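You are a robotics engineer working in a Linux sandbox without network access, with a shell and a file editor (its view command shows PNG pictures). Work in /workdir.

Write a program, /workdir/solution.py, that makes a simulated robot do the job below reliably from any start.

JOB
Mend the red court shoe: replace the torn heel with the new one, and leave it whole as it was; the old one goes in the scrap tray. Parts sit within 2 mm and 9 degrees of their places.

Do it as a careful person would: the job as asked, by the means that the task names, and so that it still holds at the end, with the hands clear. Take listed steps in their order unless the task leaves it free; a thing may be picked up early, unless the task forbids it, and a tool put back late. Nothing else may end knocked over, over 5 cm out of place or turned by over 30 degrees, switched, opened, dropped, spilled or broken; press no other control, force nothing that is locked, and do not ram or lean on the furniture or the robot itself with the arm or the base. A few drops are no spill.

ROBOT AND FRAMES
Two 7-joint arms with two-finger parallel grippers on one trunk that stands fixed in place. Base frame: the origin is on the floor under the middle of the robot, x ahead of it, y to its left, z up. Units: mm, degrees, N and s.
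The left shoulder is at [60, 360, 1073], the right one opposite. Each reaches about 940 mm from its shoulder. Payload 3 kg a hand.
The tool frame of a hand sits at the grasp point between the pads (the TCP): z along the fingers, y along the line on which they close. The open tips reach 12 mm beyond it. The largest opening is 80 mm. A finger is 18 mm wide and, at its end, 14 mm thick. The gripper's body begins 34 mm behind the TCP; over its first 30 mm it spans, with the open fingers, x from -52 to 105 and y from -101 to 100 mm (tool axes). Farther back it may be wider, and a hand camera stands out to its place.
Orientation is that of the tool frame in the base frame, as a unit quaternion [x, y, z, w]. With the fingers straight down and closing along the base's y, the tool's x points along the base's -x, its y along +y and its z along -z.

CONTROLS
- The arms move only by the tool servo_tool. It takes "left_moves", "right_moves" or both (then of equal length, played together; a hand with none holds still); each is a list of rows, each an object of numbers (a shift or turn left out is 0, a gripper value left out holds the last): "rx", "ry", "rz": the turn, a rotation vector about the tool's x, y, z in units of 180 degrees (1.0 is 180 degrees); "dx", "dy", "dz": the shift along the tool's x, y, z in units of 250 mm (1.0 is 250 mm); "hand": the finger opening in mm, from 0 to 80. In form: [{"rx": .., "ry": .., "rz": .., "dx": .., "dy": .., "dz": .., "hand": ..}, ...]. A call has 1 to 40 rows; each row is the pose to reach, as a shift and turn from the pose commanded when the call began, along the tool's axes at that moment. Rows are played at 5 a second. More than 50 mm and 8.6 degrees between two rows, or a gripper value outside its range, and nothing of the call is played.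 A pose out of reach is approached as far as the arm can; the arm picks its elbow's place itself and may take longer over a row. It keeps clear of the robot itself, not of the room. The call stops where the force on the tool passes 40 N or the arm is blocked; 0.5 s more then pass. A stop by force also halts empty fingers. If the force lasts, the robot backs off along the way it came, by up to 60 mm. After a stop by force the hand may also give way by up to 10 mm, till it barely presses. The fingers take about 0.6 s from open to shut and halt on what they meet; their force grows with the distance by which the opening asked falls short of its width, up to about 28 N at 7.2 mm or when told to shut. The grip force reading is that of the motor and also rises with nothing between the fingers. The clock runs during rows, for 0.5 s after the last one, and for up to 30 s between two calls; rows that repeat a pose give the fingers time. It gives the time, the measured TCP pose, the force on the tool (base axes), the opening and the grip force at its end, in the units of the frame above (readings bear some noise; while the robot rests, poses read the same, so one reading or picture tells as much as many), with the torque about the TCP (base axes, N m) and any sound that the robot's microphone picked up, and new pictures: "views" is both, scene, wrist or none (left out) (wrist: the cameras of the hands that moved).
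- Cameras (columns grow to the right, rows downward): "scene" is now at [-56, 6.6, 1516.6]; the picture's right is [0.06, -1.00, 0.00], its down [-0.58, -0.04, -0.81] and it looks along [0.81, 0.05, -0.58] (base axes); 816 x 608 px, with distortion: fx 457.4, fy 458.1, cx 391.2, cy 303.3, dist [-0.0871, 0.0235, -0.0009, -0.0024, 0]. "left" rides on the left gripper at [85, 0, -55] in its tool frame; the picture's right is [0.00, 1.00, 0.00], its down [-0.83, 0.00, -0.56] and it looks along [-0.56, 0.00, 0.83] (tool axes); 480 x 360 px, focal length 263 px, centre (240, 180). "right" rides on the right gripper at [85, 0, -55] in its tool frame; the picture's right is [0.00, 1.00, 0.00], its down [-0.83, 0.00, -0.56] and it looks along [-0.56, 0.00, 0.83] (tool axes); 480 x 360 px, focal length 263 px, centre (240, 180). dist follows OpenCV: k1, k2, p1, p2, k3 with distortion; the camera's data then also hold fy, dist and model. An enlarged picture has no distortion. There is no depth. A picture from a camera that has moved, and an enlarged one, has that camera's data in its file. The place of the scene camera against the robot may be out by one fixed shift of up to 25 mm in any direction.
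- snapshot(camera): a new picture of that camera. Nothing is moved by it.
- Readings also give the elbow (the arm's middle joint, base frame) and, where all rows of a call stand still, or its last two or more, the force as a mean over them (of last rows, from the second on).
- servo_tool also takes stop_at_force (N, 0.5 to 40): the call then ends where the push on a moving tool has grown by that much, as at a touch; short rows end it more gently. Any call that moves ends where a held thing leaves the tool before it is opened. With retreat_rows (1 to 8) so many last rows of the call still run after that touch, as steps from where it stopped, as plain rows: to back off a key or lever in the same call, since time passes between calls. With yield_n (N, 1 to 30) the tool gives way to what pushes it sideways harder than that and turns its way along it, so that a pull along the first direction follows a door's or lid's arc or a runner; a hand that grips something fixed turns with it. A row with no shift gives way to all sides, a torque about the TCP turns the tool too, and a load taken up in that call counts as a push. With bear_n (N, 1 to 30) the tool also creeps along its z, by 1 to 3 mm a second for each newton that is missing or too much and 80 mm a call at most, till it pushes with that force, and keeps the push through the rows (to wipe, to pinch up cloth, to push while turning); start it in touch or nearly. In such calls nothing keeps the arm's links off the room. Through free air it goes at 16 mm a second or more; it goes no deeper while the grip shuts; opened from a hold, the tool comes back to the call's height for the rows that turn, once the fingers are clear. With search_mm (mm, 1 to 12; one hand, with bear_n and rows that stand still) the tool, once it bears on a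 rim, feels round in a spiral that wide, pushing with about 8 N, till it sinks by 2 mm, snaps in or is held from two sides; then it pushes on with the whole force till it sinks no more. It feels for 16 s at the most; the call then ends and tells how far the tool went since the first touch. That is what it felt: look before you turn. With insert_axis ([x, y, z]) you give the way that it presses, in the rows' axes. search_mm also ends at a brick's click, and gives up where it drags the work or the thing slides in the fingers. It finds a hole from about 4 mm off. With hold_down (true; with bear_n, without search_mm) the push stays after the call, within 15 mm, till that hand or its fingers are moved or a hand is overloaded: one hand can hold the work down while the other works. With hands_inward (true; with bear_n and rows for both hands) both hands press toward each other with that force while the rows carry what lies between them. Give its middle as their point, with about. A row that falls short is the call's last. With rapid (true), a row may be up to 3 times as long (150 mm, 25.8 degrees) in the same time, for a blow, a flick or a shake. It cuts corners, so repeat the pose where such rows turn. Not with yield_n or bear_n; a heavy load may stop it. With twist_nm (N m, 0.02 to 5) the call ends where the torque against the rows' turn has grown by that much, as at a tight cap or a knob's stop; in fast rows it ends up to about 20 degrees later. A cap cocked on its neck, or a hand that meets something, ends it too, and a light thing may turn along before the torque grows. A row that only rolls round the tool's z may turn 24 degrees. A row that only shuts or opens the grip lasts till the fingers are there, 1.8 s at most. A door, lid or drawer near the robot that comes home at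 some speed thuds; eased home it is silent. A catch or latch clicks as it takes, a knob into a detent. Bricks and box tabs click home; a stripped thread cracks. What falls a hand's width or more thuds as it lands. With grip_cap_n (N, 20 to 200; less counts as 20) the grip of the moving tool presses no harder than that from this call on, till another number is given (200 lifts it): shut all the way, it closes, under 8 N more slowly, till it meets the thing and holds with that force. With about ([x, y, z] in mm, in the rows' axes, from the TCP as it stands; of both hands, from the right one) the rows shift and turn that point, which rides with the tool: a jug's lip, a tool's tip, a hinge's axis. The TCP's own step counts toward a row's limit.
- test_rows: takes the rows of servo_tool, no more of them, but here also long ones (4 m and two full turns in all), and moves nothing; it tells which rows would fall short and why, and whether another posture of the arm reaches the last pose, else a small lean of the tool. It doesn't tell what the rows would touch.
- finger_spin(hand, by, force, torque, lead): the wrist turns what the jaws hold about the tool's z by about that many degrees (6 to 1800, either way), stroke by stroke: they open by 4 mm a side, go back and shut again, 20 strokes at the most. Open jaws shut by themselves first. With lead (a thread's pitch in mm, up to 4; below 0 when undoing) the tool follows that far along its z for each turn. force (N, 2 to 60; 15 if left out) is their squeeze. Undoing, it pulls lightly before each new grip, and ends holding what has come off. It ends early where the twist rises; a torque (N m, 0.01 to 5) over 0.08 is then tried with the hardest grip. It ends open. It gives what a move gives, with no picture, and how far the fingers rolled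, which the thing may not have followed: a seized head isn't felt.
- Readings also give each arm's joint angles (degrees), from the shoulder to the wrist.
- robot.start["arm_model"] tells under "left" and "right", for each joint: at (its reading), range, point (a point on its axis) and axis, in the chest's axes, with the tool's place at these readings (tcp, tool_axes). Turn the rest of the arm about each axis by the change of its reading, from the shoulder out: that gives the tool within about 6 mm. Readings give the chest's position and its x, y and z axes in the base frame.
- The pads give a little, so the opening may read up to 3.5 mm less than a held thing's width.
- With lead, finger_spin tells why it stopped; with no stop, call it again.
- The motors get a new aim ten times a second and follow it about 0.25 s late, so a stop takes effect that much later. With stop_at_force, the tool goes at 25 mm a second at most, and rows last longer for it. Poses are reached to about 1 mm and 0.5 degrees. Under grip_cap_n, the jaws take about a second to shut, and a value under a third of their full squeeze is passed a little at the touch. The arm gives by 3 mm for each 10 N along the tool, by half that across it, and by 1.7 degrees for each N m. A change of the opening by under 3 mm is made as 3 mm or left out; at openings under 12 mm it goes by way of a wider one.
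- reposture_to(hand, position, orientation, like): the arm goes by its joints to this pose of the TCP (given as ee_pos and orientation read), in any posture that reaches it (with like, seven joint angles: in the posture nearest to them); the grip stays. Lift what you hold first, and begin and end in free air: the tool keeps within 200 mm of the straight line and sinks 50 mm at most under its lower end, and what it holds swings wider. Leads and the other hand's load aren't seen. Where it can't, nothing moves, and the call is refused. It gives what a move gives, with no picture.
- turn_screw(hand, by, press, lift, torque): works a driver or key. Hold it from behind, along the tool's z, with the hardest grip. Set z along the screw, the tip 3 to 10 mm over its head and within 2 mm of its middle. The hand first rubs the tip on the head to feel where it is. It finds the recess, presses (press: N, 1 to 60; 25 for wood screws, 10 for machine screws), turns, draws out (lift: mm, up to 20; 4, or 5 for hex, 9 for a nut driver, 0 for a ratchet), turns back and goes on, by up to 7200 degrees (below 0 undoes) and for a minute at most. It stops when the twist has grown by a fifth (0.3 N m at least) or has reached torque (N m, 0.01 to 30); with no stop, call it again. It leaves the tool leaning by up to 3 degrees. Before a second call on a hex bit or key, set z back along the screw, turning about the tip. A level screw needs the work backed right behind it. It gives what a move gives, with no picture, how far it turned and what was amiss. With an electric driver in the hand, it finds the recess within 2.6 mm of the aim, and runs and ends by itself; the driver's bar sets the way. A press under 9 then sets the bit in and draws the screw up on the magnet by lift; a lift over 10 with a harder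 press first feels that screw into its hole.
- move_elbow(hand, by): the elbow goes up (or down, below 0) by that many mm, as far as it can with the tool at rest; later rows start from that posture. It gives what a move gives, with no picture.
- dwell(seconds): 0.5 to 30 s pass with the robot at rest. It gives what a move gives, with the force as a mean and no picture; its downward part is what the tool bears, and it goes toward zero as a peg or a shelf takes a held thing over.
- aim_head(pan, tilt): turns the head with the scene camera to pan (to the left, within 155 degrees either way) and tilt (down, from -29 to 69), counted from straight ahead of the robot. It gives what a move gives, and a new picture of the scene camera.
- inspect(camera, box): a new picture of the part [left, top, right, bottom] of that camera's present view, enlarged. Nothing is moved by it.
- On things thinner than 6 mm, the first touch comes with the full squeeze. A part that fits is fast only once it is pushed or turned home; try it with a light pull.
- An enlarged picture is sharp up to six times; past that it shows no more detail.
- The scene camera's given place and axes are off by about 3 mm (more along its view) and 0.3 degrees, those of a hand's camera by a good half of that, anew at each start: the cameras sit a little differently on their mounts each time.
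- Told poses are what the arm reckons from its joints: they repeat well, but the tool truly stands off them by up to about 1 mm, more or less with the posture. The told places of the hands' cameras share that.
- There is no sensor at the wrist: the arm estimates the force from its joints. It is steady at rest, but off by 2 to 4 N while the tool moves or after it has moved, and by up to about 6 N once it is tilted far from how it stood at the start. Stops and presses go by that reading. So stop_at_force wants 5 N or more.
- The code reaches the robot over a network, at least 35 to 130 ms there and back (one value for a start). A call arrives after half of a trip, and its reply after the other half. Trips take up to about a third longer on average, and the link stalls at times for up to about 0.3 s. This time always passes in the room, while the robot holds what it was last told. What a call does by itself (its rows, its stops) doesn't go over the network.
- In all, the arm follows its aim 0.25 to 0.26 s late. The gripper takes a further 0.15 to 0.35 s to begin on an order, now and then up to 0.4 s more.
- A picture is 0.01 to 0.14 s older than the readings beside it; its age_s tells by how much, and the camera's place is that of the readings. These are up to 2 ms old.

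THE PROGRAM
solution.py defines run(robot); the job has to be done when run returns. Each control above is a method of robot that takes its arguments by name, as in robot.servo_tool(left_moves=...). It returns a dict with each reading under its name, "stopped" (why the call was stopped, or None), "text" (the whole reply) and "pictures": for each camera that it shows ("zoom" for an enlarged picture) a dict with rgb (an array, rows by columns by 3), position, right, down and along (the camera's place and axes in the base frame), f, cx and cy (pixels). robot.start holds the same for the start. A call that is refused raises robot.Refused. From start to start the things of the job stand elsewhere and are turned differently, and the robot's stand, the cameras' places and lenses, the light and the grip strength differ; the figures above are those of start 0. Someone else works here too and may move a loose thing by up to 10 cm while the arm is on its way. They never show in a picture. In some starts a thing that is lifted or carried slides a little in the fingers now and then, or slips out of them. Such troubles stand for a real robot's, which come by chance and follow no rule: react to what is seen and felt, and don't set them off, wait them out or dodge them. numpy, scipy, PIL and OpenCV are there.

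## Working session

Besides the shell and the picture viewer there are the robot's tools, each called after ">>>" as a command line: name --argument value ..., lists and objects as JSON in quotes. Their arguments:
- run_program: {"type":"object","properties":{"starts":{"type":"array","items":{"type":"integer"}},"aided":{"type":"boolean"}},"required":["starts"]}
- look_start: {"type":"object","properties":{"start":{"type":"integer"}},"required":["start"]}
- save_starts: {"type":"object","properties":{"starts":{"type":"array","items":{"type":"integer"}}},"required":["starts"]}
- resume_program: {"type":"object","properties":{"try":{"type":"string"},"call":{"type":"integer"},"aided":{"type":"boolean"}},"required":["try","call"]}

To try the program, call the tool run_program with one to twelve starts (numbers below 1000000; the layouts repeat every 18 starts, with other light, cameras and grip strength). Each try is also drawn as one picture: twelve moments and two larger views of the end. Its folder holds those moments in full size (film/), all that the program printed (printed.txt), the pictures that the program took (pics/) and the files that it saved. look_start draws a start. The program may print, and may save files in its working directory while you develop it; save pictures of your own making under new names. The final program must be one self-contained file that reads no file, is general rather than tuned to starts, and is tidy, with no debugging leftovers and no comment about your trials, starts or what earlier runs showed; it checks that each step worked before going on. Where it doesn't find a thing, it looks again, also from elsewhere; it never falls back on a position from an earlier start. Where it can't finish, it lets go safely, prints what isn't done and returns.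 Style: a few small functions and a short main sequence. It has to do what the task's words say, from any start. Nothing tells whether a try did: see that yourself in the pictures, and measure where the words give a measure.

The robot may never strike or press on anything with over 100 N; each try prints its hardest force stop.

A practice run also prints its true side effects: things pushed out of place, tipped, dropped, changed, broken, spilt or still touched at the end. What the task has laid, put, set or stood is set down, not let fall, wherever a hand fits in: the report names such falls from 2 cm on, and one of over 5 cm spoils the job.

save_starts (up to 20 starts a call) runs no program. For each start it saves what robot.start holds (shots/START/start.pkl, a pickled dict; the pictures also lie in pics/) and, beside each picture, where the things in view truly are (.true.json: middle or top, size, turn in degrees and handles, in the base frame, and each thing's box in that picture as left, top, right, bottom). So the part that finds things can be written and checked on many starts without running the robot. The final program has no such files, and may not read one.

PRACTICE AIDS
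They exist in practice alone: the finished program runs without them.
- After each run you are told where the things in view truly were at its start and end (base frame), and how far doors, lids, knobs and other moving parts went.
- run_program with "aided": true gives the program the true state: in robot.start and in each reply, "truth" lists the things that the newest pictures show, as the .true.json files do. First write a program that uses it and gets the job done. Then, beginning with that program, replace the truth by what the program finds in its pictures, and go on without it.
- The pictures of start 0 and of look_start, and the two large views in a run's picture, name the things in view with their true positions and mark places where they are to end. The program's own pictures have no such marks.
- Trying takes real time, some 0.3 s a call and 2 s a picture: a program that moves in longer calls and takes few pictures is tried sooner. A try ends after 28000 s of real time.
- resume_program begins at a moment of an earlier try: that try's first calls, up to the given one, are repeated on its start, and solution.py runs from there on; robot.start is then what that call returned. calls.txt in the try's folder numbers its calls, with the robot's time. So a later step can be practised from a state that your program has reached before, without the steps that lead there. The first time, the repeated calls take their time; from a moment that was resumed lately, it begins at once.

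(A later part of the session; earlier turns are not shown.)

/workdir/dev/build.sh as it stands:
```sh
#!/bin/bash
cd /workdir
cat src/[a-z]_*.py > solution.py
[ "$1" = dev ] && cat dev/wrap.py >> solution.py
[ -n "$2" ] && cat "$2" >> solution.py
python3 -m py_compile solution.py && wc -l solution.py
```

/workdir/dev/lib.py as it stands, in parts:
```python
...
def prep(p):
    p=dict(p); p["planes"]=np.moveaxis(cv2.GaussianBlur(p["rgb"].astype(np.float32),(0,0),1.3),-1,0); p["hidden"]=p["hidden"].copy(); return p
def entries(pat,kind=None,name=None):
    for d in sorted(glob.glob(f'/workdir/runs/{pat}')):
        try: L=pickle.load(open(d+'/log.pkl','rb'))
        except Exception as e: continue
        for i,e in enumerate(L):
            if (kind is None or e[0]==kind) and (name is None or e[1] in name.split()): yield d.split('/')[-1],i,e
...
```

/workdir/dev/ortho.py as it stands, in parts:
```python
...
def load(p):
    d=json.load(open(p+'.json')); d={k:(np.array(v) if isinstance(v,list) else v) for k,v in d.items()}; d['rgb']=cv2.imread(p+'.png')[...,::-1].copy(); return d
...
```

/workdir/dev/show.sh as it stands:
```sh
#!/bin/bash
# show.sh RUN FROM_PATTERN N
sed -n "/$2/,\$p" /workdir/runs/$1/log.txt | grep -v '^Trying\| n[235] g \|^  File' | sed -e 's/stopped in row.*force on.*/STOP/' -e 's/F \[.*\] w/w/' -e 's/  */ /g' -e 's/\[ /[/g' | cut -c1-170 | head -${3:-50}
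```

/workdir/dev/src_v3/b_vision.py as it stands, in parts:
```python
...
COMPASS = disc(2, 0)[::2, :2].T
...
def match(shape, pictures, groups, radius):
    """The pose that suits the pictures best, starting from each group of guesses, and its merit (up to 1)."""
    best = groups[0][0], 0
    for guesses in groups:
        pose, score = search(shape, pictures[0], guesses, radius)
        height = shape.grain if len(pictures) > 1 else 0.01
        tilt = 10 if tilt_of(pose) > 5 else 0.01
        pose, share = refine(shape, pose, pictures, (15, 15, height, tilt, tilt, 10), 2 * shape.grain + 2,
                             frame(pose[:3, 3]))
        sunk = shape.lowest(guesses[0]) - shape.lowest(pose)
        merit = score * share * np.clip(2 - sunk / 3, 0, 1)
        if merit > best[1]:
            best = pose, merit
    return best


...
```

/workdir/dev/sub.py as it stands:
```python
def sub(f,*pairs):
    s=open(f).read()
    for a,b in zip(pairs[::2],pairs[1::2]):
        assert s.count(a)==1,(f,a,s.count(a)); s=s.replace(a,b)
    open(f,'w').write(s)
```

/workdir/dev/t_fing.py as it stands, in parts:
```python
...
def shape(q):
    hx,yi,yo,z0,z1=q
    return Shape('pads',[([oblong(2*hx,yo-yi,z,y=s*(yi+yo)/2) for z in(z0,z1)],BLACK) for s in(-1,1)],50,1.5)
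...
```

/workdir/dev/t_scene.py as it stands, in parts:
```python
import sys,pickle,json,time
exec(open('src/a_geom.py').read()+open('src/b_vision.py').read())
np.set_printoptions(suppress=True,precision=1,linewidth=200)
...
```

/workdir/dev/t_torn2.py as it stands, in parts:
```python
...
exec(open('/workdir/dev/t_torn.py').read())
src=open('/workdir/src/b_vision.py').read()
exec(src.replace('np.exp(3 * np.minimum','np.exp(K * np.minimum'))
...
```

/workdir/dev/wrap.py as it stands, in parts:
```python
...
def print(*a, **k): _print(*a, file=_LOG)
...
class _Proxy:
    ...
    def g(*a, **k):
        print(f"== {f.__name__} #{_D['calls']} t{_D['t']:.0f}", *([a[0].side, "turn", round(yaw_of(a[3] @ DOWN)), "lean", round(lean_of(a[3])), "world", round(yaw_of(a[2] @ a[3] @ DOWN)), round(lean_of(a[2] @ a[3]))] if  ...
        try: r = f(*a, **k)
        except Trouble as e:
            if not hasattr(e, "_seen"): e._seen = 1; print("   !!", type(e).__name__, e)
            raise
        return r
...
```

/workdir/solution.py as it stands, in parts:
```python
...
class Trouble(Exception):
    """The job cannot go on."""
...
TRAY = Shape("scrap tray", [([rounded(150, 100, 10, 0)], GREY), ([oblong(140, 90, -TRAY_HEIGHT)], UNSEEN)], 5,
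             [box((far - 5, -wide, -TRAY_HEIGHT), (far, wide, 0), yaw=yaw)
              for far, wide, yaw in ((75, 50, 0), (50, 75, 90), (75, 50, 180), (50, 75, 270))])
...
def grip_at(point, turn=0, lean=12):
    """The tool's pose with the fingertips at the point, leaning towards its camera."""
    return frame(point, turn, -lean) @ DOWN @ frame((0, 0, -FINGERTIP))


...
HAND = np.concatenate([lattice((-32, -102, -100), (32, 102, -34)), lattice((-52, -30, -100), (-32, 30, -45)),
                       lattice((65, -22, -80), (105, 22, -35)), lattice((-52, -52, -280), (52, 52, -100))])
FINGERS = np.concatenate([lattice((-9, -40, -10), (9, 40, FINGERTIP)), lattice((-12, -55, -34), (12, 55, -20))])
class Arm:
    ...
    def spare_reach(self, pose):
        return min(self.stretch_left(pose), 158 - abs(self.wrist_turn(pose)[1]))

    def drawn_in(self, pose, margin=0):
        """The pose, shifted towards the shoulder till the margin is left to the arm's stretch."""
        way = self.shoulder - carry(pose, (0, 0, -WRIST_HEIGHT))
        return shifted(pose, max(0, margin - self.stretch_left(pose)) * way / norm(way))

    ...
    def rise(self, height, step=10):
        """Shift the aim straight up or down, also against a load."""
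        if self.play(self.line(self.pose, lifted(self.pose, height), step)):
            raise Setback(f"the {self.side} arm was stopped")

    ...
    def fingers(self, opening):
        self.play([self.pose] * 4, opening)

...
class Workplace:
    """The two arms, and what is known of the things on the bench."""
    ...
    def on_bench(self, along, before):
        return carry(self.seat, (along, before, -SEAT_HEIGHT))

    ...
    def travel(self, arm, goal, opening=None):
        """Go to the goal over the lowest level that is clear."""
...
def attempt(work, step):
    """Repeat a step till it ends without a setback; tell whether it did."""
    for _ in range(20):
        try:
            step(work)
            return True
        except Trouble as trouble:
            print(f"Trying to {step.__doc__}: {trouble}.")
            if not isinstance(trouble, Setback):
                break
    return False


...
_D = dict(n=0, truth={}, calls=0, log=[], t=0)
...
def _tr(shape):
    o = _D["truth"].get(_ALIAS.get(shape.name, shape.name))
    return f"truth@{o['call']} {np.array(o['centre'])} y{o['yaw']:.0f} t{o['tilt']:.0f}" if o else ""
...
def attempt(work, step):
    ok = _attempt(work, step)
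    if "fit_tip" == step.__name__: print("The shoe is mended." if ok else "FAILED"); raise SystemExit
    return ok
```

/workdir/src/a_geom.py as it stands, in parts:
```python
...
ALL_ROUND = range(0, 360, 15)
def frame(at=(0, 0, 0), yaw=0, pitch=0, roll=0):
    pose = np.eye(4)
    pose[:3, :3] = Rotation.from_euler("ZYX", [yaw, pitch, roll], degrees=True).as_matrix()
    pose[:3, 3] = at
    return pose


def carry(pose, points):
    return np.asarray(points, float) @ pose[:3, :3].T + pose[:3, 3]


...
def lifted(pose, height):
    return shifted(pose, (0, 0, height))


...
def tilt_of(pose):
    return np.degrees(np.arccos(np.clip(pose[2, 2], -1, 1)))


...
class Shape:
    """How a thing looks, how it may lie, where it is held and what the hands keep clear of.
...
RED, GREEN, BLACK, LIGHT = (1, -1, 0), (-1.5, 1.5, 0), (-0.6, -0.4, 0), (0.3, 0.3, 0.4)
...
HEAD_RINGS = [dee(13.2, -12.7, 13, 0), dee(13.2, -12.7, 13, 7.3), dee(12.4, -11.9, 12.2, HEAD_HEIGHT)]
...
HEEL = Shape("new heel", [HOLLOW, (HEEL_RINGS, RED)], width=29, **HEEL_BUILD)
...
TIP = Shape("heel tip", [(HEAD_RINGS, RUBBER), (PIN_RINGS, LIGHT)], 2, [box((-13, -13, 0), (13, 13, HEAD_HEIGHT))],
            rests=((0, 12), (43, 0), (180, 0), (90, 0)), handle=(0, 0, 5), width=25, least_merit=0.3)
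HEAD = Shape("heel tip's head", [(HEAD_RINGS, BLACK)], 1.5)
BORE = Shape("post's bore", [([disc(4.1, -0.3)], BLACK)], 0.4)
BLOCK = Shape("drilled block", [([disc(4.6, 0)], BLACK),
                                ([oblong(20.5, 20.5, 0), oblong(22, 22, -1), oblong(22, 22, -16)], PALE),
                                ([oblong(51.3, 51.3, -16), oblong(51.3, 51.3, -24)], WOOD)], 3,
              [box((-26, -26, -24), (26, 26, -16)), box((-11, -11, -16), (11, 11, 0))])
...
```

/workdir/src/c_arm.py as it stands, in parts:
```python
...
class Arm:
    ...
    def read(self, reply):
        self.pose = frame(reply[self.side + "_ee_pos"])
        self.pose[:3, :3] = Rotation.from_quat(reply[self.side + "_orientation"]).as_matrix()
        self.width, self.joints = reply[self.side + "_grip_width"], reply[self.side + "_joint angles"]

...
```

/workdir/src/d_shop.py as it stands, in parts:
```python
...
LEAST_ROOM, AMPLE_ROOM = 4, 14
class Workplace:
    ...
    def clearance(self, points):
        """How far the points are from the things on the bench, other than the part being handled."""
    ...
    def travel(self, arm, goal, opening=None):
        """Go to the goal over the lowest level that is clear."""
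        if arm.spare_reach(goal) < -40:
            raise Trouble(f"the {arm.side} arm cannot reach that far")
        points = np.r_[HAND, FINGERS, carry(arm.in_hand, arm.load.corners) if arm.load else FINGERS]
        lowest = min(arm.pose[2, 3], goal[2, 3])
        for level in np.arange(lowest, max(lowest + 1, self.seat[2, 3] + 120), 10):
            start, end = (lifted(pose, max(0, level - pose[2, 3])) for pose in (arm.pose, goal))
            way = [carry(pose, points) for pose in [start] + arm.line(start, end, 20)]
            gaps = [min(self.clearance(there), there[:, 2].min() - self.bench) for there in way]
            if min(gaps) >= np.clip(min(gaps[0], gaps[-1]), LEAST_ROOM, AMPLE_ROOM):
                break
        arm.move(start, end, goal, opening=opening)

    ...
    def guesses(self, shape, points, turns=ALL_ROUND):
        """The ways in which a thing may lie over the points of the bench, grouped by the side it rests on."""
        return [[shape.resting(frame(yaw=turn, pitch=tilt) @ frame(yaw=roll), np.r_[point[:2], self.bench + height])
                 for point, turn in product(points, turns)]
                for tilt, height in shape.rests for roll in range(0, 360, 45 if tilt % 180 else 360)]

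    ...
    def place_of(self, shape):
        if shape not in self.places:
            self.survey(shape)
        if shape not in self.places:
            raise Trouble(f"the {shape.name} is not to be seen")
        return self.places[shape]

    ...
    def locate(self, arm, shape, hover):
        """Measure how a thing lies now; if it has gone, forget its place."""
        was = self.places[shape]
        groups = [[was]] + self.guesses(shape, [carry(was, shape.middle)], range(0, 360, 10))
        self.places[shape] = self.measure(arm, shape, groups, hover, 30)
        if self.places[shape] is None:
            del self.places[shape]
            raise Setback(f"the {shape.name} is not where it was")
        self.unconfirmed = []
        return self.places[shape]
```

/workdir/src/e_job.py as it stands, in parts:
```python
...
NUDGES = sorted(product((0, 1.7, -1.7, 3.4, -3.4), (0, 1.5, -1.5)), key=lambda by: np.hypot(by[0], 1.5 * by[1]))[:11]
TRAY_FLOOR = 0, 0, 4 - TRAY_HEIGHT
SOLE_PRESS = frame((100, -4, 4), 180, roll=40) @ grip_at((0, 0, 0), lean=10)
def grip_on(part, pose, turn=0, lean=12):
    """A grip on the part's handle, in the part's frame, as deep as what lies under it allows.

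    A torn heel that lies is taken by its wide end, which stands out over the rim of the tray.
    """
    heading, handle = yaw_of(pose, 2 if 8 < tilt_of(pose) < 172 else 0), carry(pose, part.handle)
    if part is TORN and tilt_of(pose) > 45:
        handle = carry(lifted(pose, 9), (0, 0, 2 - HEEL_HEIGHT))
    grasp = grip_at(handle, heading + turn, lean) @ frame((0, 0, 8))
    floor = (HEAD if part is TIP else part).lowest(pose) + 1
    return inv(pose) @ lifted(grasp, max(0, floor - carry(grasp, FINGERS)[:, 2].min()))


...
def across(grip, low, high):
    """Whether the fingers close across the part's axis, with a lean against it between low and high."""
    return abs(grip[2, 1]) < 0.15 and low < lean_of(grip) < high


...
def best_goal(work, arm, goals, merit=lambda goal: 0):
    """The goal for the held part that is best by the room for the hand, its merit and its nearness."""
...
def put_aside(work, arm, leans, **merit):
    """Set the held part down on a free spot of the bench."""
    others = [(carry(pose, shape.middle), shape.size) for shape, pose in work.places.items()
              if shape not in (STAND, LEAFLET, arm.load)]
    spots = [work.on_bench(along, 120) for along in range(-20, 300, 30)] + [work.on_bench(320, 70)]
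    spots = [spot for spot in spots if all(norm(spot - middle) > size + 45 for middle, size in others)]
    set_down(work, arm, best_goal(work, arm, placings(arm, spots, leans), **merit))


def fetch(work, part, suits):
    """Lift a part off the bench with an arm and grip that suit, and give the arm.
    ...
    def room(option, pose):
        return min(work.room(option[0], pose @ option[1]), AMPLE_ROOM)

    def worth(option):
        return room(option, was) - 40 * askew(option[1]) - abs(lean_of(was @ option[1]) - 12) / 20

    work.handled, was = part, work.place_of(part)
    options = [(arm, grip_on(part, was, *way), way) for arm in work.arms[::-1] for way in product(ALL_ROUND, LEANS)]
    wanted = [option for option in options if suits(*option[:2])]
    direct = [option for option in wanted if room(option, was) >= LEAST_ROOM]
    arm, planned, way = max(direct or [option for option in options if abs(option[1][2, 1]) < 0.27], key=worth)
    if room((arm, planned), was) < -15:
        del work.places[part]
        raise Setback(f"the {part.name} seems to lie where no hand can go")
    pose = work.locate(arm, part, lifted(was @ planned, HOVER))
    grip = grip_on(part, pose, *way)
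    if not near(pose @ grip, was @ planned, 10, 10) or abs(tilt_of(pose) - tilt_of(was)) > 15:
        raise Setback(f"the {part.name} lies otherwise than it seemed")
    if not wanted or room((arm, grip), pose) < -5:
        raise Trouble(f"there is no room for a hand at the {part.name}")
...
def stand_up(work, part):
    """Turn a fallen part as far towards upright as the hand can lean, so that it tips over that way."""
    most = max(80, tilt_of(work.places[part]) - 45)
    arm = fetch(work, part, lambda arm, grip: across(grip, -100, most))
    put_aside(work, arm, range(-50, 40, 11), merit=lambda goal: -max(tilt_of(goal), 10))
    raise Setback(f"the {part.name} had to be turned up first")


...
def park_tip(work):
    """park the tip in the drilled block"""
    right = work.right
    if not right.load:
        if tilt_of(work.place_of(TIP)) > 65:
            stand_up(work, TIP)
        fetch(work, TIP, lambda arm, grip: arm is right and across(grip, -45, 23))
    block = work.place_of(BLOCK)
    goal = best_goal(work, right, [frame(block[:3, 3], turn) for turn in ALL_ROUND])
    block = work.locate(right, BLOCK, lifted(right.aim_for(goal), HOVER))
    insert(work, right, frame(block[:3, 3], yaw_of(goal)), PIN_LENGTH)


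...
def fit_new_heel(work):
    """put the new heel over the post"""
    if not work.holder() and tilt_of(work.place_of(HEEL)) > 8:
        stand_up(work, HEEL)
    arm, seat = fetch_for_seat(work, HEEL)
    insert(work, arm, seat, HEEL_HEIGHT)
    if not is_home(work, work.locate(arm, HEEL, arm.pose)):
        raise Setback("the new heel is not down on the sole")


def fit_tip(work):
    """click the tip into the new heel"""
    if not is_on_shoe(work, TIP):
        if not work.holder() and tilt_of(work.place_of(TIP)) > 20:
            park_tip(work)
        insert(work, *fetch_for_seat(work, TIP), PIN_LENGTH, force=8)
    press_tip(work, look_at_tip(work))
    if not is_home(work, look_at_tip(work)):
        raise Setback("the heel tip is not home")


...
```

```bash
cd /workdir; dev/show.sh 039_start14 'fit_new_heel #' 400 | tail -62 | cut -c1-165
```

```text
== fit_new_heel #51 t100
 match new heel r30 merit 0.80 1s [677.4 219.4 896.3] ypr [-96. -0. -0.] mid [677.3 218.7 873.3] truth@56 [678. 219. 873.] y-96 t0 [18, 19]
== close_on #56 t110 left turn 0 lean 12 world -96 12
 #58 t117 l n19 g6 [678. 219.4 896.8] w 58.4 
== set_down #60 t122 [641.4 244.8 897.1] ypr [-90. 0. -0.2]
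 #62 t129 l n24 g6 [641.3 244.5 896.9] w 29.0 STOP
 !! Setback the new heel is hard to get at
== fit_new_heel #64 t132
 match new heel r30 merit 0.82 1s [641.5 245.5 896.5] ypr [-90.5 0. -0.2] mid [641.4 244.8 873.5] truth@68 [641. 244. 873.] y-90 t0 [20, 21]
== close_on #68 t140 left turn -180 lean 12 world 89 12
 #70 t147 l n19 g6 [641.8 244.4 896.6] w 58.1 
 #72 t152 HELD new heel [5.1 0.5 22.4 0. -179.4] hand z 962
 match post's bore r7 merit 0.89 0s [710.2 -77.5 1007.8] ypr [90.4 0. 0. ] mid [710.2 -77.5 1007.5] [22, 23]
== insert #76 t161
 #78 t171 l n37 g5 [710.3 -76.3 1016.3] w 30.4 
 #79 t174 l n15 g5 [710.8 -76.4 1008. ] w 30.4 STOP
 match new heel r30 merit 0.69 1s [710.3 -78.5 1006.3] ypr [90.2 0. 0. ] mid [710.3 -77.8 983.3] truth@85 [710. -76. 984.] y90 t0 [24, 25]
== fit_tip #85 t180
 match heel tip r30 merit 0.84 1s [611.5 -1.9 873.5] ypr [15.2 0. 0. ] mid [611.8 -1.9 871.7] truth@90 [611. -2. 872.] y15 t0 [26, 27]
== close_on #90 t193 right turn 0 lean 12 world 15 12
 #92 t200 r n19 g6 [611.5 -1.3 888.4] w 50.2 
 #94 t205 HELD heel tip [3.7 -0.5 16.3 0. -0.2] hand z 954
 DROP at [611. -1.6 973.4] ypr [15.2 -12. 0. ]
 #96 t208 r n4 g [611. -1.6 973.4] w 37.6 
 #96 t208 HELD heel tip [17.4 -1.2 94.9 25. 1.8] hand z 973
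 !! Setback the heel tip slipped out of the right hand
== fit_tip #99 t213
 match heel tip r30 merit 0.45 2s [615.7 -0.9 874.1] ypr [13.8 0. 0. ] mid [616. -0.8 872.3] truth@103 [614. -2. 877.] y17 t25 [28, 29]
== close_on #103 t217 right turn 0 lean 12 world 14 12
 #105 t224 r n19 g6 [615. -0.7 888.9] w 50.5 
 #107 t229 HELD heel tip [3.3 -0.3 11.2 25. 3.3] hand z 954
 #108 t233 HELD heel tip [4.7 -0.5 10.8 25. 4. ] hand z 1104
 match post's bore r7 merit 0.87 0s [709.8 -76.3 1007.9] ypr [90.5 0. 0. ] mid [709.8 -76.3 1007.6] [30, 31]
== insert #111 t234
 #113 t241 r n25 g8 [710.6 -76.5 1027.4] w 25.1 STOP
 match heel tip's head r6 merit 0.24 0s [709.2 -76.6 1011.5] ypr [92. 0. 0.] mid [709.2 -76.3 1015.7] truth@119 [709. -76. 1015.] y91 t41 [32, 33]
 #122 t256 r n37 g24 [709.8 -71.3 1040.7] w 0.0 STOP
 match heel tip's head r6 merit 0.27 0s [708.7 -76.6 1011. ] ypr [90.6 0. 0. ] mid [708.7 -76.3 1015.1] truth@128 [709. -77. 1015.] y89 t41 [34, 35]
 !! Setback the heel tip is not home
== fit_tip #128 t263
 match heel tip's head r6 merit 0.24 0s [708.6 -75.5 1010.2] ypr [90.8 0. 0. ] mid [708.6 -75.3 1014.4] truth@132 [709. -77. 1015.] y89 t41 [36, 37]
 #135 t275 r n37 g24 [708.5 -68.8 1039.3] w 0.0 STOP
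 match heel tip's head r6 merit 0.23 0s [707.7 -75.7 1010.6] ypr [90.8 0. 0. ] mid [707.7 -75.5 1014.7] truth@141 [708. -77. 1015.] y89 t41 [38, 39]
 !! Setback the heel tip is not home
== fit_tip #141 t282
 match heel tip's head r6 merit 0.24 0s [707.9 -76.2 1011.1] ypr [91.5 0. 0. ] mid [707.9 -76. 1015.2] truth@145 [708. -77. 1015.] y89 t41 [40, 41]
 #148 t294 r n37 g24 [708.5 -70.8 1040.7] w 0.0 STOP
 match heel tip's head r6 merit 0.23 0s [707.4 -75.3 1010.2] ypr [92.7 0. 0. ] mid [707.4 -75. 1014.3] truth@154 [708. -77. 1015.] y90 t41 [42, 43]
The shoe is mended.
calls 154 time 300.9
```

```bash
cd /workdir; dev/show.sh 039_start7 'DROP' 400 | head -32 | cut -c1-150; echo; dev/show.sh 039_start5 'DROP' 400 | tail -14 | cut -c1-150; grep -h "match heel tip's head r6" runs/03[3-9]*/log.txt runs/029*/log.txt | awk '{print $7}' | sort | uniq -c | tr '\n' ' ' | sed 's/  */ /g'; echo;  grep -h "match heel tip's head r45" runs/0[23]*/log.txt | awk '{print $7}' | sort | head -8 | tr '\n' ' '
```

```text
 DROP at [616.4 22.8 990.1] ypr [28.6 -12. -0.3]
 #84 t176 r n4 g [616.5 22.9 990.1] w 37.9 
 #84 t176 HELD heel tip [47.7 -73.4 126.4 43. -109.6] hand z 990
 !! Setback the heel tip slipped out of the right hand
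== fit_tip #87 t182
 match heel tip r30 merit 0.09 1s [608.7 48.2 862.1] ypr [-58.8 0.8 169.7] mid [609.1 48.2 863.9] truth@91 [634. -52. 857.] y-81 t43 [26, 27]
 !! Setback the heel tip is not where it was
== fit_tip #91 t186
 match heel tip r100 merit 0.72 9s [631.1 -54. 860. ] ypr [-78.2 43.2 3. ] mid [630.9 -52.9 858.5] truth@94 [634. -52. 857.] y-81 t43 [28]
== park_tip #94 t194
 !! Setback the heel tip seems to lie where no hand can go
== fit_tip #94 t194
 match heel tip r100 merit 0.34 10s [615.9 -131.1 863.7] ypr [134.7 -89. 144.4] mid [616.2 -132.9 863.9] truth@96 [634. -52. 857.] y-81 t43 [29]
 match heel tip r100 merit 0.43 6s [626.4 -54.9 863.6] ypr [-172.7 6.3 -34.7] mid [626.2 -53.9 862.1] truth@98 [634. -52. 857.] y-81 t43 [30]
 match heel tip r100 merit 0.34 7s [627.4 -53. 863.6] ypr [-164. 11.8 -42.3] mid [627.1 -51.8 862.2] truth@100 [634. -52. 857.] y-81 t43 [31]
 match heel tip r100 merit 0.16 7s [680.4 107. 864.1] ypr [111.8 -33.7 -96.6] mid [682.1 107.8 864.4] truth@102 [634. -52. 857.] y-81 t43 [32]
 match heel tip r100 merit 0.36 7s [597.1 -261.7 860. ] ypr [-1.3 -23.2 -53.7] mid [597.7 -263.2 859.1] truth@104 [634. -52. 857.] y-81 t43 [33]
 match heel tip r100 merit 0.33 7s [635.2 -58.9 863.6] ypr [-80.6 43. -178.9] mid [635.4 -60.3 864.8] truth@106 [634. -52. 857.] y-81 t43 [34]
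 match heel tip r100 merit 0.13 6s [762.9 154. 863.6] ypr [35.9 40.4 25. ] mid [761.7 154.1 862.2] truth@109 [634. -52. 857.] y-81 t43 [35]
 match heel tip r100 merit 0.16 7s [619.1 459.9 860. ] ypr [76.8 -66.8 13.6] mid [619. 461.7 859.5] truth@111 [634. -52. 857.] y-81 t43 [36]
== park_tip #111 t273
 !! Setback the heel tip seems to lie where no hand can go
== fit_tip #111 t273
 match heel tip r100 merit 0.34 9s [616.1 -131. 863.7] ypr [-123. -89.4 41.4] mid [616.4 -132.9 863.9] truth@114 [634. -52. 857.] y-81 t43 [37]
 match heel tip r100 merit 0.33 6s [609.7 -135.3 864. ] ypr [36.8 -6.7 -101. ] mid [611. -136.7 864.4] truth@116 [634. -52. 857.] y-81 t43 [38]
 match heel tip r100 merit 0.20 8s [626.8 -129.6 863.7] ypr [-6.8 -89.4 -87.9] mid [626.7 -131.4 863.9] truth@118 [634. -52. 857.] y-81 t43 [39]
 match heel tip r100 merit 0.16 7s [677.5 109.6 864.1] ypr [126.6 -53.9 -133.3] mid [679.1 109.7 865. ] truth@120 [634. -52. 857.] y-81 t43 [40]
 match heel tip r100 merit 0.37 8s [595.9 -261.2 860. ] ypr [-0.5 -23.8 -58.7] mid [596.5 -262.8 859.2] truth@122 [634. -52. 857.] y-81 t43 [41]
 match heel tip r100 merit 0.28 8s [612.2 -132.2 863.7] ypr [87.3 -70.9 -133.9] mid [613.4 -133.4 864.3] truth@124 [634. -52. 857.] y-81 t43 [42]
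 match heel tip r100 merit 0.13 8s [763.1 161.1 863.6] ypr [-46.8 35. -31.7] mid [761.9 160.9 862.2] truth@127 [634. -52. 857.] y-81 t43 [43]
 match heel tip r100 merit 0.16 8s [617.3 462.3 875. ] ypr [-32.7 -0. 0. ] mid [617.5 462.2 873.1] truth@129 [634. -52. 857.] y-81 t43 [44]
== park_tip #129 t350

 match heel tip r100 merit 0.38 7s [638.6 -149.9 875.3] ypr [-81.6 -0. -0. ] mid [638.6 -150.1 873.5] truth@130 [653. -153. 858.] y-75 t45 [43]
 match heel tip r100 merit 0.19 7s [649.1 -155.6 860.4] ypr [-108.8 -66.9 34. ] mid [649.6 -157.4 860. ] truth@133 [653. -153. 858.] y-75 t45 [44]
 match heel tip r100 merit 0.15 7s [618.4 360.4 860.4] ypr [-177.1 -11.4 -47.5] mid [617.8 361.7 859.2] truth@135 [653. -153. 858.] y-75 t45 [45]
 match heel tip r30 merit 0.39 1s [652.7 -152.4 858.8] ypr [-73.6 -5.4 47.3] mid [654.1 -152.4 857.5] truth@140 [653. -153. 858.] y-75 t45 [46, 47]
 !! Setback the heel tip lies otherwise than it seemed
== fit_tip #140 t348
== park_tip #140 t348
 match heel tip r30 merit 0.41 1s [653.1 -152.6 858. ] ypr [-77.7 -9.7 46.3] mid [654.5 -152.7 856.8] truth@144 [653. -153. 858.] y-75 t45 [48, 49]
== close_on #144 t353 right turn 77 lean -19 world 3 28
 #146 t360 r n19 g6 [646.9 -152.8 865.4] w 49.6 
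 #148 t365 HELD heel tip [-3.2 1.1 9.8 45. -84. ] hand z 930
 !! Trouble there is no room to put the heel tip down
FAILED
calls 148 time 365.1
 2 0.23 3 0.24 1 0.27 1 0.45 1 0.48 1 0.52 1 0.55 3 0.56 2 0.57 1 0.58 1 0.60 2 0.61 1 0.62 2 0.63 3 0.64 3 0.65 1 0.67 2 0.68 6 0.69 1 0.70 1 0.72 6 0.73 9 0.74 6 0.75 3 0.76 4 0.77 3 0.78 2 0.79 7 0.80 4 0.81 
0.47 0.52 0.55 0.56 0.56 0.56 0.59 0.60 grep: runs/029*/log.txt: No such file or directory
```

```bash
cd /workdir; cat > dev/t_tilt.py <<'E'
exec(open('/workdir/dev/lib.py').read())
name=sys.argv[1]; shape=globals()[name]; tn={'TIP':'small heel tip','HEEL':'new heel'}[name]
for d,i,e in entries('03[389]_*','match',name):
    if e[4]!=30: continue
    T=e[7][tn]; was=e[3][0][0]
    if norm(carry(e[5],shape.middle)-T['centre'])>12 or T['tilt']>35: continue
    pics=[prep(p) for p in e[2]]
    G=[[lifted(was@frame(yaw=a)@frame(pitch=15)@frame(yaw=-a),3)] for a in range(0,360,90)]
    G=[[g[0]] for g in G]
    p,m=match(shape,pics,G,30)
    print(f"{d[2:]:11s} true {T['tilt']:3.0f} old {e[6]:.2f} new {m:.2f} tilt {tilt_of(p):3.0f}", '<<' if tilt_of(p)>5 and m>.8*e[6] else '')
E
python3 dev/t_tilt.py TIP > /tmp/a.txt & python3 dev/t_tilt.py HEEL > /tmp/b.txt; wait; for f in /tmp/a.txt /tmp/b.txt; do wc -l $f; grep -v 'true   0.*tilt   [0-3] $' $f; done; head -8 /tmp/a.txt
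```

```text
25 /tmp/a.txt
9_start14   true  25 old 0.45 new 0.47 tilt  26 <<
85 /tmp/b.txt
8_start16   true   0 old 0.77 new 0.18 tilt  19 
8_start16   true   0 old 0.14 new 0.00 tilt  15 
8_start2    true   0 old 0.55 new 0.15 tilt   4 
8_start3    true   8 old 0.34 new 0.68 tilt   8 <<
8_start3    true   8 old 0.26 new 0.25 tilt   9 <<
8_start3    true   8 old 0.36 new 0.53 tilt   8 <<
9_start12   true   1 old 0.71 new 0.53 tilt   1 
3_start58   true   0 old 0.80 new 0.69 tilt   3 
3_start59   true   0 old 0.83 new 0.41 tilt   1 
3_start60   true   0 old 0.84 new 0.47 tilt   1 
3_start61   true   0 old 0.82 new 0.68 tilt   2 
3_start62   true   0 old 0.72 new 0.40 tilt   2 
3_start63   true   0 old 0.80 new 0.47 tilt   2 
3_start64   true   0 old 0.83 new 0.64 tilt   2 
3_start65   true   0 old 0.85 new 0.56 tilt   2 
```

```bash
cd /workdir; python3 - <<'E'
exec(open('dev/sub.py').read())
sub('src/b_vision.py','''        tilt = 10 if tilt_of(pose) > 5 else 0.01
        pose, share''','''        tilted = tilt_of(pose) > 5
        tilt = 10 if tilted else 0.01
        pose, share''','''        if merit > best[1]:
''','''        if merit > best[1] and tilted == (tilt_of(pose) > 5):
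''')
sub('src/d_shop.py','''        groups = [[was]] + self.guesses(shape, [carry(was, shape.middle)], range(0, 360, 10))
''','''        groups = [[was]] + self.guesses(shape, [carry(was, shape.middle)], range(0, 360, 10))
        if shape.handle:
            groups += [[lifted(was @ frame(pitch=pitch, roll=roll), 3)] for pitch, roll in 20 * COMPASS.T]
''')
sub('src/a_geom.py','HEAD = Shape("heel tip\'s head", [(HEAD_RINGS, BLACK)], 1.5)','HEAD = Shape("heel tip\'s head", [(HEAD_RINGS, BLACK)], 1.5, least_merit=0.33)')
sub('src/e_job.py','''    right = work.right
    if not right.load:
        if tilt_of(work.place_of(TIP)) > 65:
            stand_up(work, TIP)
        fetch(work, TIP, lambda arm, grip: arm is right and across(grip, -45, 23))
    block = work.place_of(BLOCK)
    goal = best_goal(work, right, [frame(block[:3, 3], turn) for turn in ALL_ROUND])
''','''    right, goals = work.right, [frame(work.place_of(BLOCK)[:3, 3], turn) for turn in ALL_ROUND]
    if not right.load:
        if tilt_of(work.place_of(TIP)) > 65:
            stand_up(work, TIP)
        fetch(work, TIP, lambda arm, grip: arm is right and across(grip, -45, 23)
              and any(work.room(arm, goal @ grip) >= LEAST_ROOM for goal in goals))
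    goal = best_goal(work, right, goals)
''','tilt_of(work.place_of(TIP)) > 20','tilt_of(work.place_of(TIP)) > UPRIGHT','tilt_of(work.place_of(HEEL)) > 8','tilt_of(work.place_of(HEEL)) > UPRIGHT',
'2 if 8 < tilt_of(pose) < 172 else 0','2 if UPRIGHT < tilt_of(pose) < 180 - UPRIGHT else 0','TRAY_FLOOR = 0','UPRIGHT = 8  # the greatest tilt at which a part counts as standing\nTRAY_FLOOR = 0')
sub('dev/t_tilt.py',"""    G=[[lifted(was@frame(yaw=a)@frame(pitch=15)@frame(yaw=-a),3)] for a in range(0,360,90)]
    G=[[g[0]] for g in G]
""","""    G=[[lifted(was @ frame(pitch=pitch, roll=roll), 3)] for pitch, roll in 20 * COMPASS.T]
""","03[389]_*","03[0-9]_*","""    print(f""","""    if tilt_of(p)>5 and m>.6*e[6]: print(f""")
E
python3 dev/t_tilt.py TIP > /tmp/a.txt & python3 dev/t_tilt.py HEEL > /tmp/b.txt; wait; cat /tmp/a.txt /tmp/b.txt
```

```text
9_start14   true  25 old 0.45 new 0.47 tilt  26 <<
8_start3    true   8 old 0.34 new 0.56 tilt   7 <<
8_start3    true   8 old 0.26 new 0.28 tilt   9 <<
8_start3    true   8 old 0.36 new 0.58 tilt   8 <<
```

```bash
cd /workdir; cat > dev/x7.py <<'E'

import random
def _custom(robot):
    work = Workplace(robot); right = work.right; rnd = random.Random(int(1e3 * norm(right.first_pose[:3, 3])))
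    for step in find_stand, find_seat, pull_tip:
        assert attempt(work, step)
    for trial in range(4):
        if not right.load:
            for _ in range(3):
                try: fetch(work, TIP, lambda arm, grip: arm is right and across(grip, 10, 23)); break
                except Setback: pass
        others = [carry(work.places[s], s.middle) for s in (BLOCK, HEEL, TRAY) if s in work.places]
        spot = max((work.on_bench(a, 105) for a in range(-10, 330, 20)), key=lambda s: min(100, *(norm(s - o) for o in others)) + rnd.random())
        work.travel(right, frame(spot + (0, 0, rnd.uniform(55, 95)), rnd.uniform(-30, 60), roll=rnd.choice((-25, 25))) @ grip_at((0, 0, 0), lean=rnd.choice((-45, -20, 25))))
        right.load = None; right.fingers(50); right.rise(50); robot.snapshot(camera="scene"); print("TRIAL", _tr(TIP))
        ok = attempt(work, park_tip); robot.snapshot(camera="right"); print("RESULT", ok, _tr(TIP), _tr(BLOCK), "t", _D["t"])
        if not ok: break
    print("The shoe is mended." if ok else "FAILED")
E
dev/build.sh dev dev/x7.py; sed -i 's/for _ in range(20):/for _ in range(10):/' solution.py
```

```text
1088 solution.py
```

>>> run_program --starts '[0,1,3,4,6,9]' --aided true

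```text
start 0: the program ran to its end; ended at 52 s after 26 calls; force stops 0; side effects: re tip is still touched; picture: runs/040_start0/film.png
truly, at the start (base frame, mm): new heel middle [657.0, 96.0, 873.0], turned -39.0 degrees; small heel tip middle [761.0, -126.0, 1006.0], turned 90.0 degrees; torn heel middle [761.0, -126.0, 984.0], turned 90.0 degrees; scrap tray top [700.0, -228.0, 854.0], turned -93.0 degrees; red court shoe middle [762.0, -35.0, 945.0], turned 90.0 degrees; scrap tray middle [700.0, -228.0, 864.0], turned -93.0 degrees
truly, at the end (base frame, mm): new heel middle [657.0, 96.0, 873.0], turned -39.0 degrees; small heel tip middle [762.0, -127.0, 1035.0], turned 90.0 degrees; torn heel middle [761.0, -126.0, 984.0], turned 90.0 degrees; scrap tray top [700.0, -228.0, 854.0], turned -93.0 degrees; red court shoe middle [762.0, -35.0, 945.0], turned 90.0 degrees; leaflet middle [940.0, -48.0, 983.0], turned -91.0 degrees; scrap tray middle [700.0, -228.0, 864.0], turned -93.0 degrees; drilled block middle [663.0, -54.0, 862.0], turned -57.0 degrees; top stock chest drawer middle [755.0, 50.0, 723.0], slid to 0.0 (shut 0.0, open 343.0)
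truly, parts that move: top stock chest drawer slides from 0 (shut) to 343 (open) mm: 0 at the start, 0 to 0 on the way, 0 at the end
EXC Trouble('the right arm cannot reach that far')

start 1: the program ran to its end; ended at 281 s after 138 calls; force stops 0; side effects: none; picture: runs/040_start1/film.png
truly, at the start (base frame, mm): new heel middle [719.0, 233.0, 873.0], turned -90.0 degrees; small heel tip middle [761.0, -27.0, 1006.0], turned 90.0 degrees; torn heel middle [761.0, -26.0, 984.0], turned 90.0 degrees; scrap tray top [731.0, -136.0, 854.0], turned -87.0 degrees; scrap tray middle [731.0, -136.0, 864.0], turned -87.0 degrees; red court shoe middle [762.0, 65.0, 945.0], turned 90.0 degrees
truly, at the end (base frame, mm): new heel middle [719.0, 233.0, 873.0], turned -90.0 degrees; small heel tip middle [641.0, -17.0, 863.0], turned 5.0 degrees; torn heel middle [761.0, -26.0, 984.0], turned 90.0 degrees; scrap tray top [731.0, -136.0, 854.0], turned -87.0 degrees; drilled block middle [656.0, 93.0, 862.0], turned -93.0 degrees; red court shoe middle [762.0, 64.0, 945.0], turned 90.0 degrees; scrap tray middle [731.0, -136.0, 864.0], turned -87.0 degrees; top stock chest drawer middle [755.0, 150.0, 723.0], slid to 0.0 (shut 0.0, open 343.0); leaflet middle [940.0, 107.0, 983.0], turned -90.0 degrees; second stock chest drawer middle [755.0, 150.0, 547.0], slid to 0.0 (shut 0.0, open 343.0)
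truly, parts that move: top stock chest drawer slides from 0 (shut) to 343 (open) mm: 0 at the start, 0 to 0 on the way, 0 at the end; second stock chest drawer slides from 0 (shut) to 343 (open) mm: 0 at the start, 0 to 0 on the way, 0 at the end

start 3: the program ran to its end; ended at 52 s after 26 calls; force stops 0; side effects: re tip is still touched; picture: runs/040_start3/film.png
truly, at the start (base frame, mm): new heel middle [606.0, 148.0, 873.0], turned -50.0 degrees; small heel tip middle [711.0, -27.0, 1006.0], turned 90.0 degrees; torn heel middle [711.0, -26.0, 984.0], turned 90.0 degrees; scrap tray top [679.0, -135.0, 854.0], turned -89.0 degrees; scrap tray middle [679.0, -135.0, 864.0], turned -89.0 degrees; red court shoe middle [712.0, 65.0, 945.0], turned 90.0 degrees; drilled block middle [607.0, 59.0, 862.0], turned -66.0 degrees
truly, at the end (base frame, mm): new heel middle [606.0, 148.0, 873.0], turned -50.0 degrees; small heel tip middle [711.0, -27.0, 1036.0], turned 90.0 degrees; torn heel middle [711.0, -26.0, 984.0], turned 90.0 degrees; scrap tray top [679.0, -135.0, 854.0], turned -89.0 degrees; red court shoe middle [712.0, 65.0, 945.0], turned 90.0 degrees; scrap tray middle [679.0, -135.0, 864.0], turned -89.0 degrees; leaflet middle [873.0, 107.0, 983.0], turned -90.0 degrees; drilled block middle [607.0, 59.0, 862.0], turned -66.0 degrees; top stock chest drawer middle [705.0, 150.0, 723.0], slid to 0.0 (shut 0.0, open 343.0)
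truly, parts that move: top stock chest drawer slides from 0 (shut) to 343 (open) mm: 0 at the start, 0 to 0 on the way, 0 at the end
EXC Trouble('the right arm cannot reach that far')

start 4: the program ran to its end; ended at 102 s after 46 calls; force stops 0; side effects: none; picture: runs/040_start4/film.png
truly, at the start (base frame, mm): new heel middle [676.0, 137.0, 873.0], turned -27.0 degrees; small heel tip middle [711.0, -176.0, 1006.0], turned 90.0 degrees; torn heel middle [711.0, -176.0, 984.0], turned 90.0 degrees; scrap tray top [702.0, -279.0, 854.0], turned -86.0 degrees; scrap tray middle [702.0, -279.0, 864.0], turned -86.0 degrees; red court shoe middle [712.0, -85.0, 945.0], turned 90.0 degrees; drilled block middle [606.0, -144.0, 862.0], turned -67.0 degrees
truly, at the end (base frame, mm): new heel middle [676.0, 137.0, 873.0], turned -27.0 degrees; small heel tip middle [582.0, -91.0, 858.0], turned -73.0 degrees; torn heel middle [711.0, -176.0, 984.0], turned 90.0 degrees; scrap tray top [702.0, -279.0, 854.0], turned -86.0 degrees; drilled block middle [606.0, -144.0, 862.0], turned -67.0 degrees; red court shoe middle [712.0, -85.0, 945.0], turned 90.0 degrees; scrap tray middle [702.0, -279.0, 864.0], turned -86.0 degrees; top stock chest drawer middle [705.0, 0.0, 723.0], slid to 0.0 (shut 0.0, open 343.0); leaflet middle [899.0, -102.0, 983.0], turned -90.0 degrees; second stock chest drawer middle [705.0, 0.0, 547.0], slid to 0.0 (shut 0.0, open 343.0)
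truly, parts that move: top stock chest drawer slides from 0 (shut) to 343 (open) mm: 0 at the start, 0 to 0 on the way, 0 at the end; second stock chest drawer slides from 0 (shut) to 343 (open) mm: 0 at the start, 0 to 0 on the way, 0 at the end

start 6: the program ran to its end; ended at 50 s after 26 calls; force stops 0; side effects: re tip is still touched; picture: runs/040_start6/film.png
truly, at the start (base frame, mm): new heel middle [725.0, 230.0, 873.0], turned 80.0 degrees; small heel tip middle [761.0, -77.0, 1006.0], turned 90.0 degrees; torn heel middle [761.0, -76.0, 984.0], turned 90.0 degrees; scrap tray top [713.0, -185.0, 854.0], turned -81.0 degrees; scrap tray middle [713.0, -185.0, 864.0], turned -81.0 degrees
truly, at the end (base frame, mm): new heel middle [725.0, 230.0, 873.0], turned 80.0 degrees; small heel tip middle [761.0, -77.0, 1036.0], turned 90.0 degrees; torn heel middle [761.0, -76.0, 984.0], turned 90.0 degrees; scrap tray top [713.0, -185.0, 854.0], turned -81.0 degrees; red court shoe middle [762.0, 14.0, 945.0], turned 90.0 degrees; leaflet middle [934.0, -5.0, 983.0], turned -94.0 degrees; scrap tray middle [713.0, -185.0, 864.0], turned -81.0 degrees; drilled block middle [666.0, 1.0, 862.0], turned -111.0 degrees; top stock chest drawer middle [755.0, 100.0, 723.0], slid to 0.0 (shut 0.0, open 343.0)
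truly, parts that move: top stock chest drawer slides from 0 (shut) to 343 (open) mm: 0 at the start, 0 to 0 on the way, 0 at the end
EXC Trouble('the right arm cannot reach that far')

start 9: the program ran to its end; ended at 57 s after 27 calls; force stops 1, the hardest at 80 N; side effects: re worn is still touched; re tip is still touched; picture: runs/040_start9/film.png
truly, at the start (base frame, mm): new heel middle [683.0, 289.0, 873.0], turned 65.0 degrees; small heel tip middle [711.0, -27.0, 1006.0], turned 90.0 degrees; torn heel middle [711.0, -26.0, 984.0], turned 90.0 degrees; scrap tray top [637.0, -130.0, 854.0], turned -91.0 degrees; red court shoe middle [712.0, 65.0, 945.0], turned 90.0 degrees; drilled block middle [602.0, 101.0, 862.0], turned -69.0 degrees; scrap tray middle [637.0, -130.0, 864.0], turned -91.0 degrees
truly, at the end (base frame, mm): new heel middle [683.0, 289.0, 873.0], turned 65.0 degrees; small heel tip middle [605.0, -15.0, 988.0], turned 41.0 degrees; torn heel middle [714.0, -26.0, 984.0], turned 87.0 degrees; scrap tray top [637.0, -130.0, 854.0], turned -91.0 degrees; red court shoe middle [711.0, 65.0, 945.0], turned 92.0 degrees; scrap tray middle [637.0, -130.0, 864.0], turned -91.0 degrees; drilled block middle [602.0, 101.0, 862.0], turned -69.0 degrees; leaflet middle [887.0, 147.0, 983.0], turned -93.0 degrees; top stock chest drawer middle [705.0, 150.0, 723.0], slid to 0.0 (shut 0.0, open 343.0)
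truly, parts that move: top stock chest drawer slides from 0 (shut) to 343 (open) mm: 0 at the start, 0 to 0 on the way, 0 at the end
EXC Setback('the right arm did not reach its goal')
```

```bash
cd /workdir; for d in runs/040*; do echo $d; grep 'TRIAL\|RESULT\|!!\|Error' $d/log.txt | sed -e 's/truth@[0-9]* //g; s/   !! Setback the heel tip/ ./; s/  */ /g' | cut -c1-70 | tr '\n' ' ' | sed 's/TRIAL/\nTRIAL/g'; echo; done
```

```text
runs/040_start0

runs/040_start1

TRIAL [604. -63. 863.] y106 t90  . is not where it was  . lies otherwise than it seemed  . is hard to get at  . is hard to get at  . is hard to get at  . is hard to get at  . is hard to get at  . is hard to get at  . is hard to get at  . is hard to get at RESULT False [641. -17. 863.] y5 t90 [656. 93. 862.] y-93 t0 t 281.1 
runs/040_start3

runs/040_start4

TRIAL [582. -91. 858.] y-73 t45  . is not where it was  . lies otherwise than it seemed  !! Trouble there is no room for a hand at the heel tip RESULT False [582. -91. 858.] y-73 t45 [ 606. -144. 862.] y-67 t0 t 10 
runs/040_start6

runs/040_start9
```

```bash
cd /workdir; dev/show.sh 040_start1 'TRIAL' 400 | grep -v 'r100\| #[0-9]* t[0-9]* r n\|== park\|== stand' | head -26 | cut -c1-150
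```

```text
TRIAL truth@30 [604. -63. 863.] y106 t90
 match heel tip r30 merit 0.16 1s [784.4 -20.2 863.2] ypr [-116.6 -56.6 44.8] mid [785.1 -21.9 862.6] truth@34 [604. -63. 863.] y106 t90 [12, 13]
 !! Setback the heel tip is not where it was
 match heel tip r30 merit 0.68 1s [606.3 -63.1 862.6] ypr [127. 88.3 95.5] mid [604.7 -64.1 862.4] truth@41 [604. -63. 863.] y106 t90 [15, 16]
 !! Setback the heel tip lies otherwise than it seemed
 match heel tip r30 merit 0.78 1s [606.6 -63.2 862.6] ypr [18.9 89.4 -15.1] mid [605. -64.2 862.3] truth@45 [604. -63. 863.] y106 t90 [17, 18]
== close_on #45 t93 right turn -180 lean 101 world 34 12
 #49 t104 HELD heel tip [6.4 0.2 1.3 90. 79.9] hand z 932
== set_down #49 t104 [643.4 -19. 863.4] ypr [8.7 89.4 8.8]
 #50 t106 HELD heel tip [7. 0.7 0.9 90. 81.4] hand z 897
 !! Setback the heel tip is hard to get at
 match heel tip r30 merit 0.74 1s [643.1 -19.7 862.7] ypr [10.1 89.2 9.1] mid [641.2 -19.7 862.4] truth@57 [641. -18. 863.] y5 t90 [19, 20]
== close_on #57 t117 right turn 180 lean 101 world 1 12
 #61 t129 HELD heel tip [7.4 1.1 0.5 89. 67.8] hand z 931
== set_down #61 t129 [643.4 -19. 863.4] ypr [9.3 89.2 9.4]
 !! Setback the heel tip is hard to get at
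 match heel tip r30 merit 0.76 1s [644.1 -19.7 862.7] ypr [-40.9 89.1 -40.9] mid [642.3 -19.7 862.5] truth@69 [641. -18. 863.] y5 t90 [21, 22]
== close_on #69 t141 right turn -179 lean 101 world 0 12
 #73 t152 HELD heel tip [7.3 0.8 2.2 90. -90.1] hand z 933
== set_down #73 t152 [643.4 -19. 863.5] ypr [-45.5 89.2 -45.4]
 !! Setback the heel tip is hard to get at
 match heel tip r30 merit 0.73 1s [643.8 -20. 862.6] ypr [-26.3 89.3 -26.4] mid [642. -20. 862.3] truth@81 [641. -18. 863.] y5 t90 [23, 24]
== close_on #81 t165 right turn -180 lean 101 world 0 12
 #85 t176 HELD heel tip [7.5 0.8 1.3 90. 69.9] hand z 932
== set_down #85 t176 [643.4 -19. 863.4] ypr [-16.9 89.3 -16.9]
 !! Setback the heel tip is hard to get at
```

```bash
cd /workdir; python3 - <<'E'
exec(open('dev/sub.py').read())
sub('src/e_job.py','''    arm, planned, way = max(direct or [option for option in options if abs(option[1][2, 1]) < 0.27], key=worth)
''','''    firm = [option for option in options if part is TIP or abs(option[1][2, 1]) < 0.27]
    arm, planned, way = max(direct or firm, key=worth)
''','most = max(80,','most = max(85,','work.on_bench(along, 120) for','work.on_bench(along, 125) for')
sub('src/d_shop.py','''        if arm.spare_reach(goal) < -40:
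            raise Trouble(f"the {arm.side} arm cannot reach that far")
        points = np.r_[HAND, FINGERS, carry(arm.in_hand, arm.load.corners) if arm.load else FINGERS]
''','''        points = np.r_[HAND, FINGERS, carry(arm.in_hand, arm.load.corners) if arm.load else FINGERS]
        if arm.spare_reach(goal) < -40 or self.clearance(carry(arm.drawn_in(goal), HAND)) < -5:
            raise Trouble(f"the {arm.side} hand cannot go where it is needed")
''')
sub('dev/x7.py','''        work.travel(right, frame(spot + (0, 0, rnd.uniform(55, 95)), rnd.uniform(-30, 60), roll=rnd.choice((-25, 25))) @ grip_at((0, 0, 0), lean=rnd.choice((-45, -20, 25))))
''','''        work.handled = TIP
        for _ in range(500):
            goal = frame(spot + (rnd.uniform(0, 10), rnd.uniform(-20, 20), rnd.uniform(35, 75)), rnd.uniform(-90, 200)) @ grip_at((0, 0, 0), lean=rnd.choice((-45, -20, 12, 35)))
            if work.room(right, goal) > 10: break
        else: raise SystemExit
        work.travel(right, goal)
''','for a in range(-10, 330, 20)','for a in range(-10, 240, 20)')
E
dev/build.sh dev dev/x7.py; sed -i 's/for _ in range(20):/for _ in range(10):/' solution.py
```

```text
1094 solution.py
```

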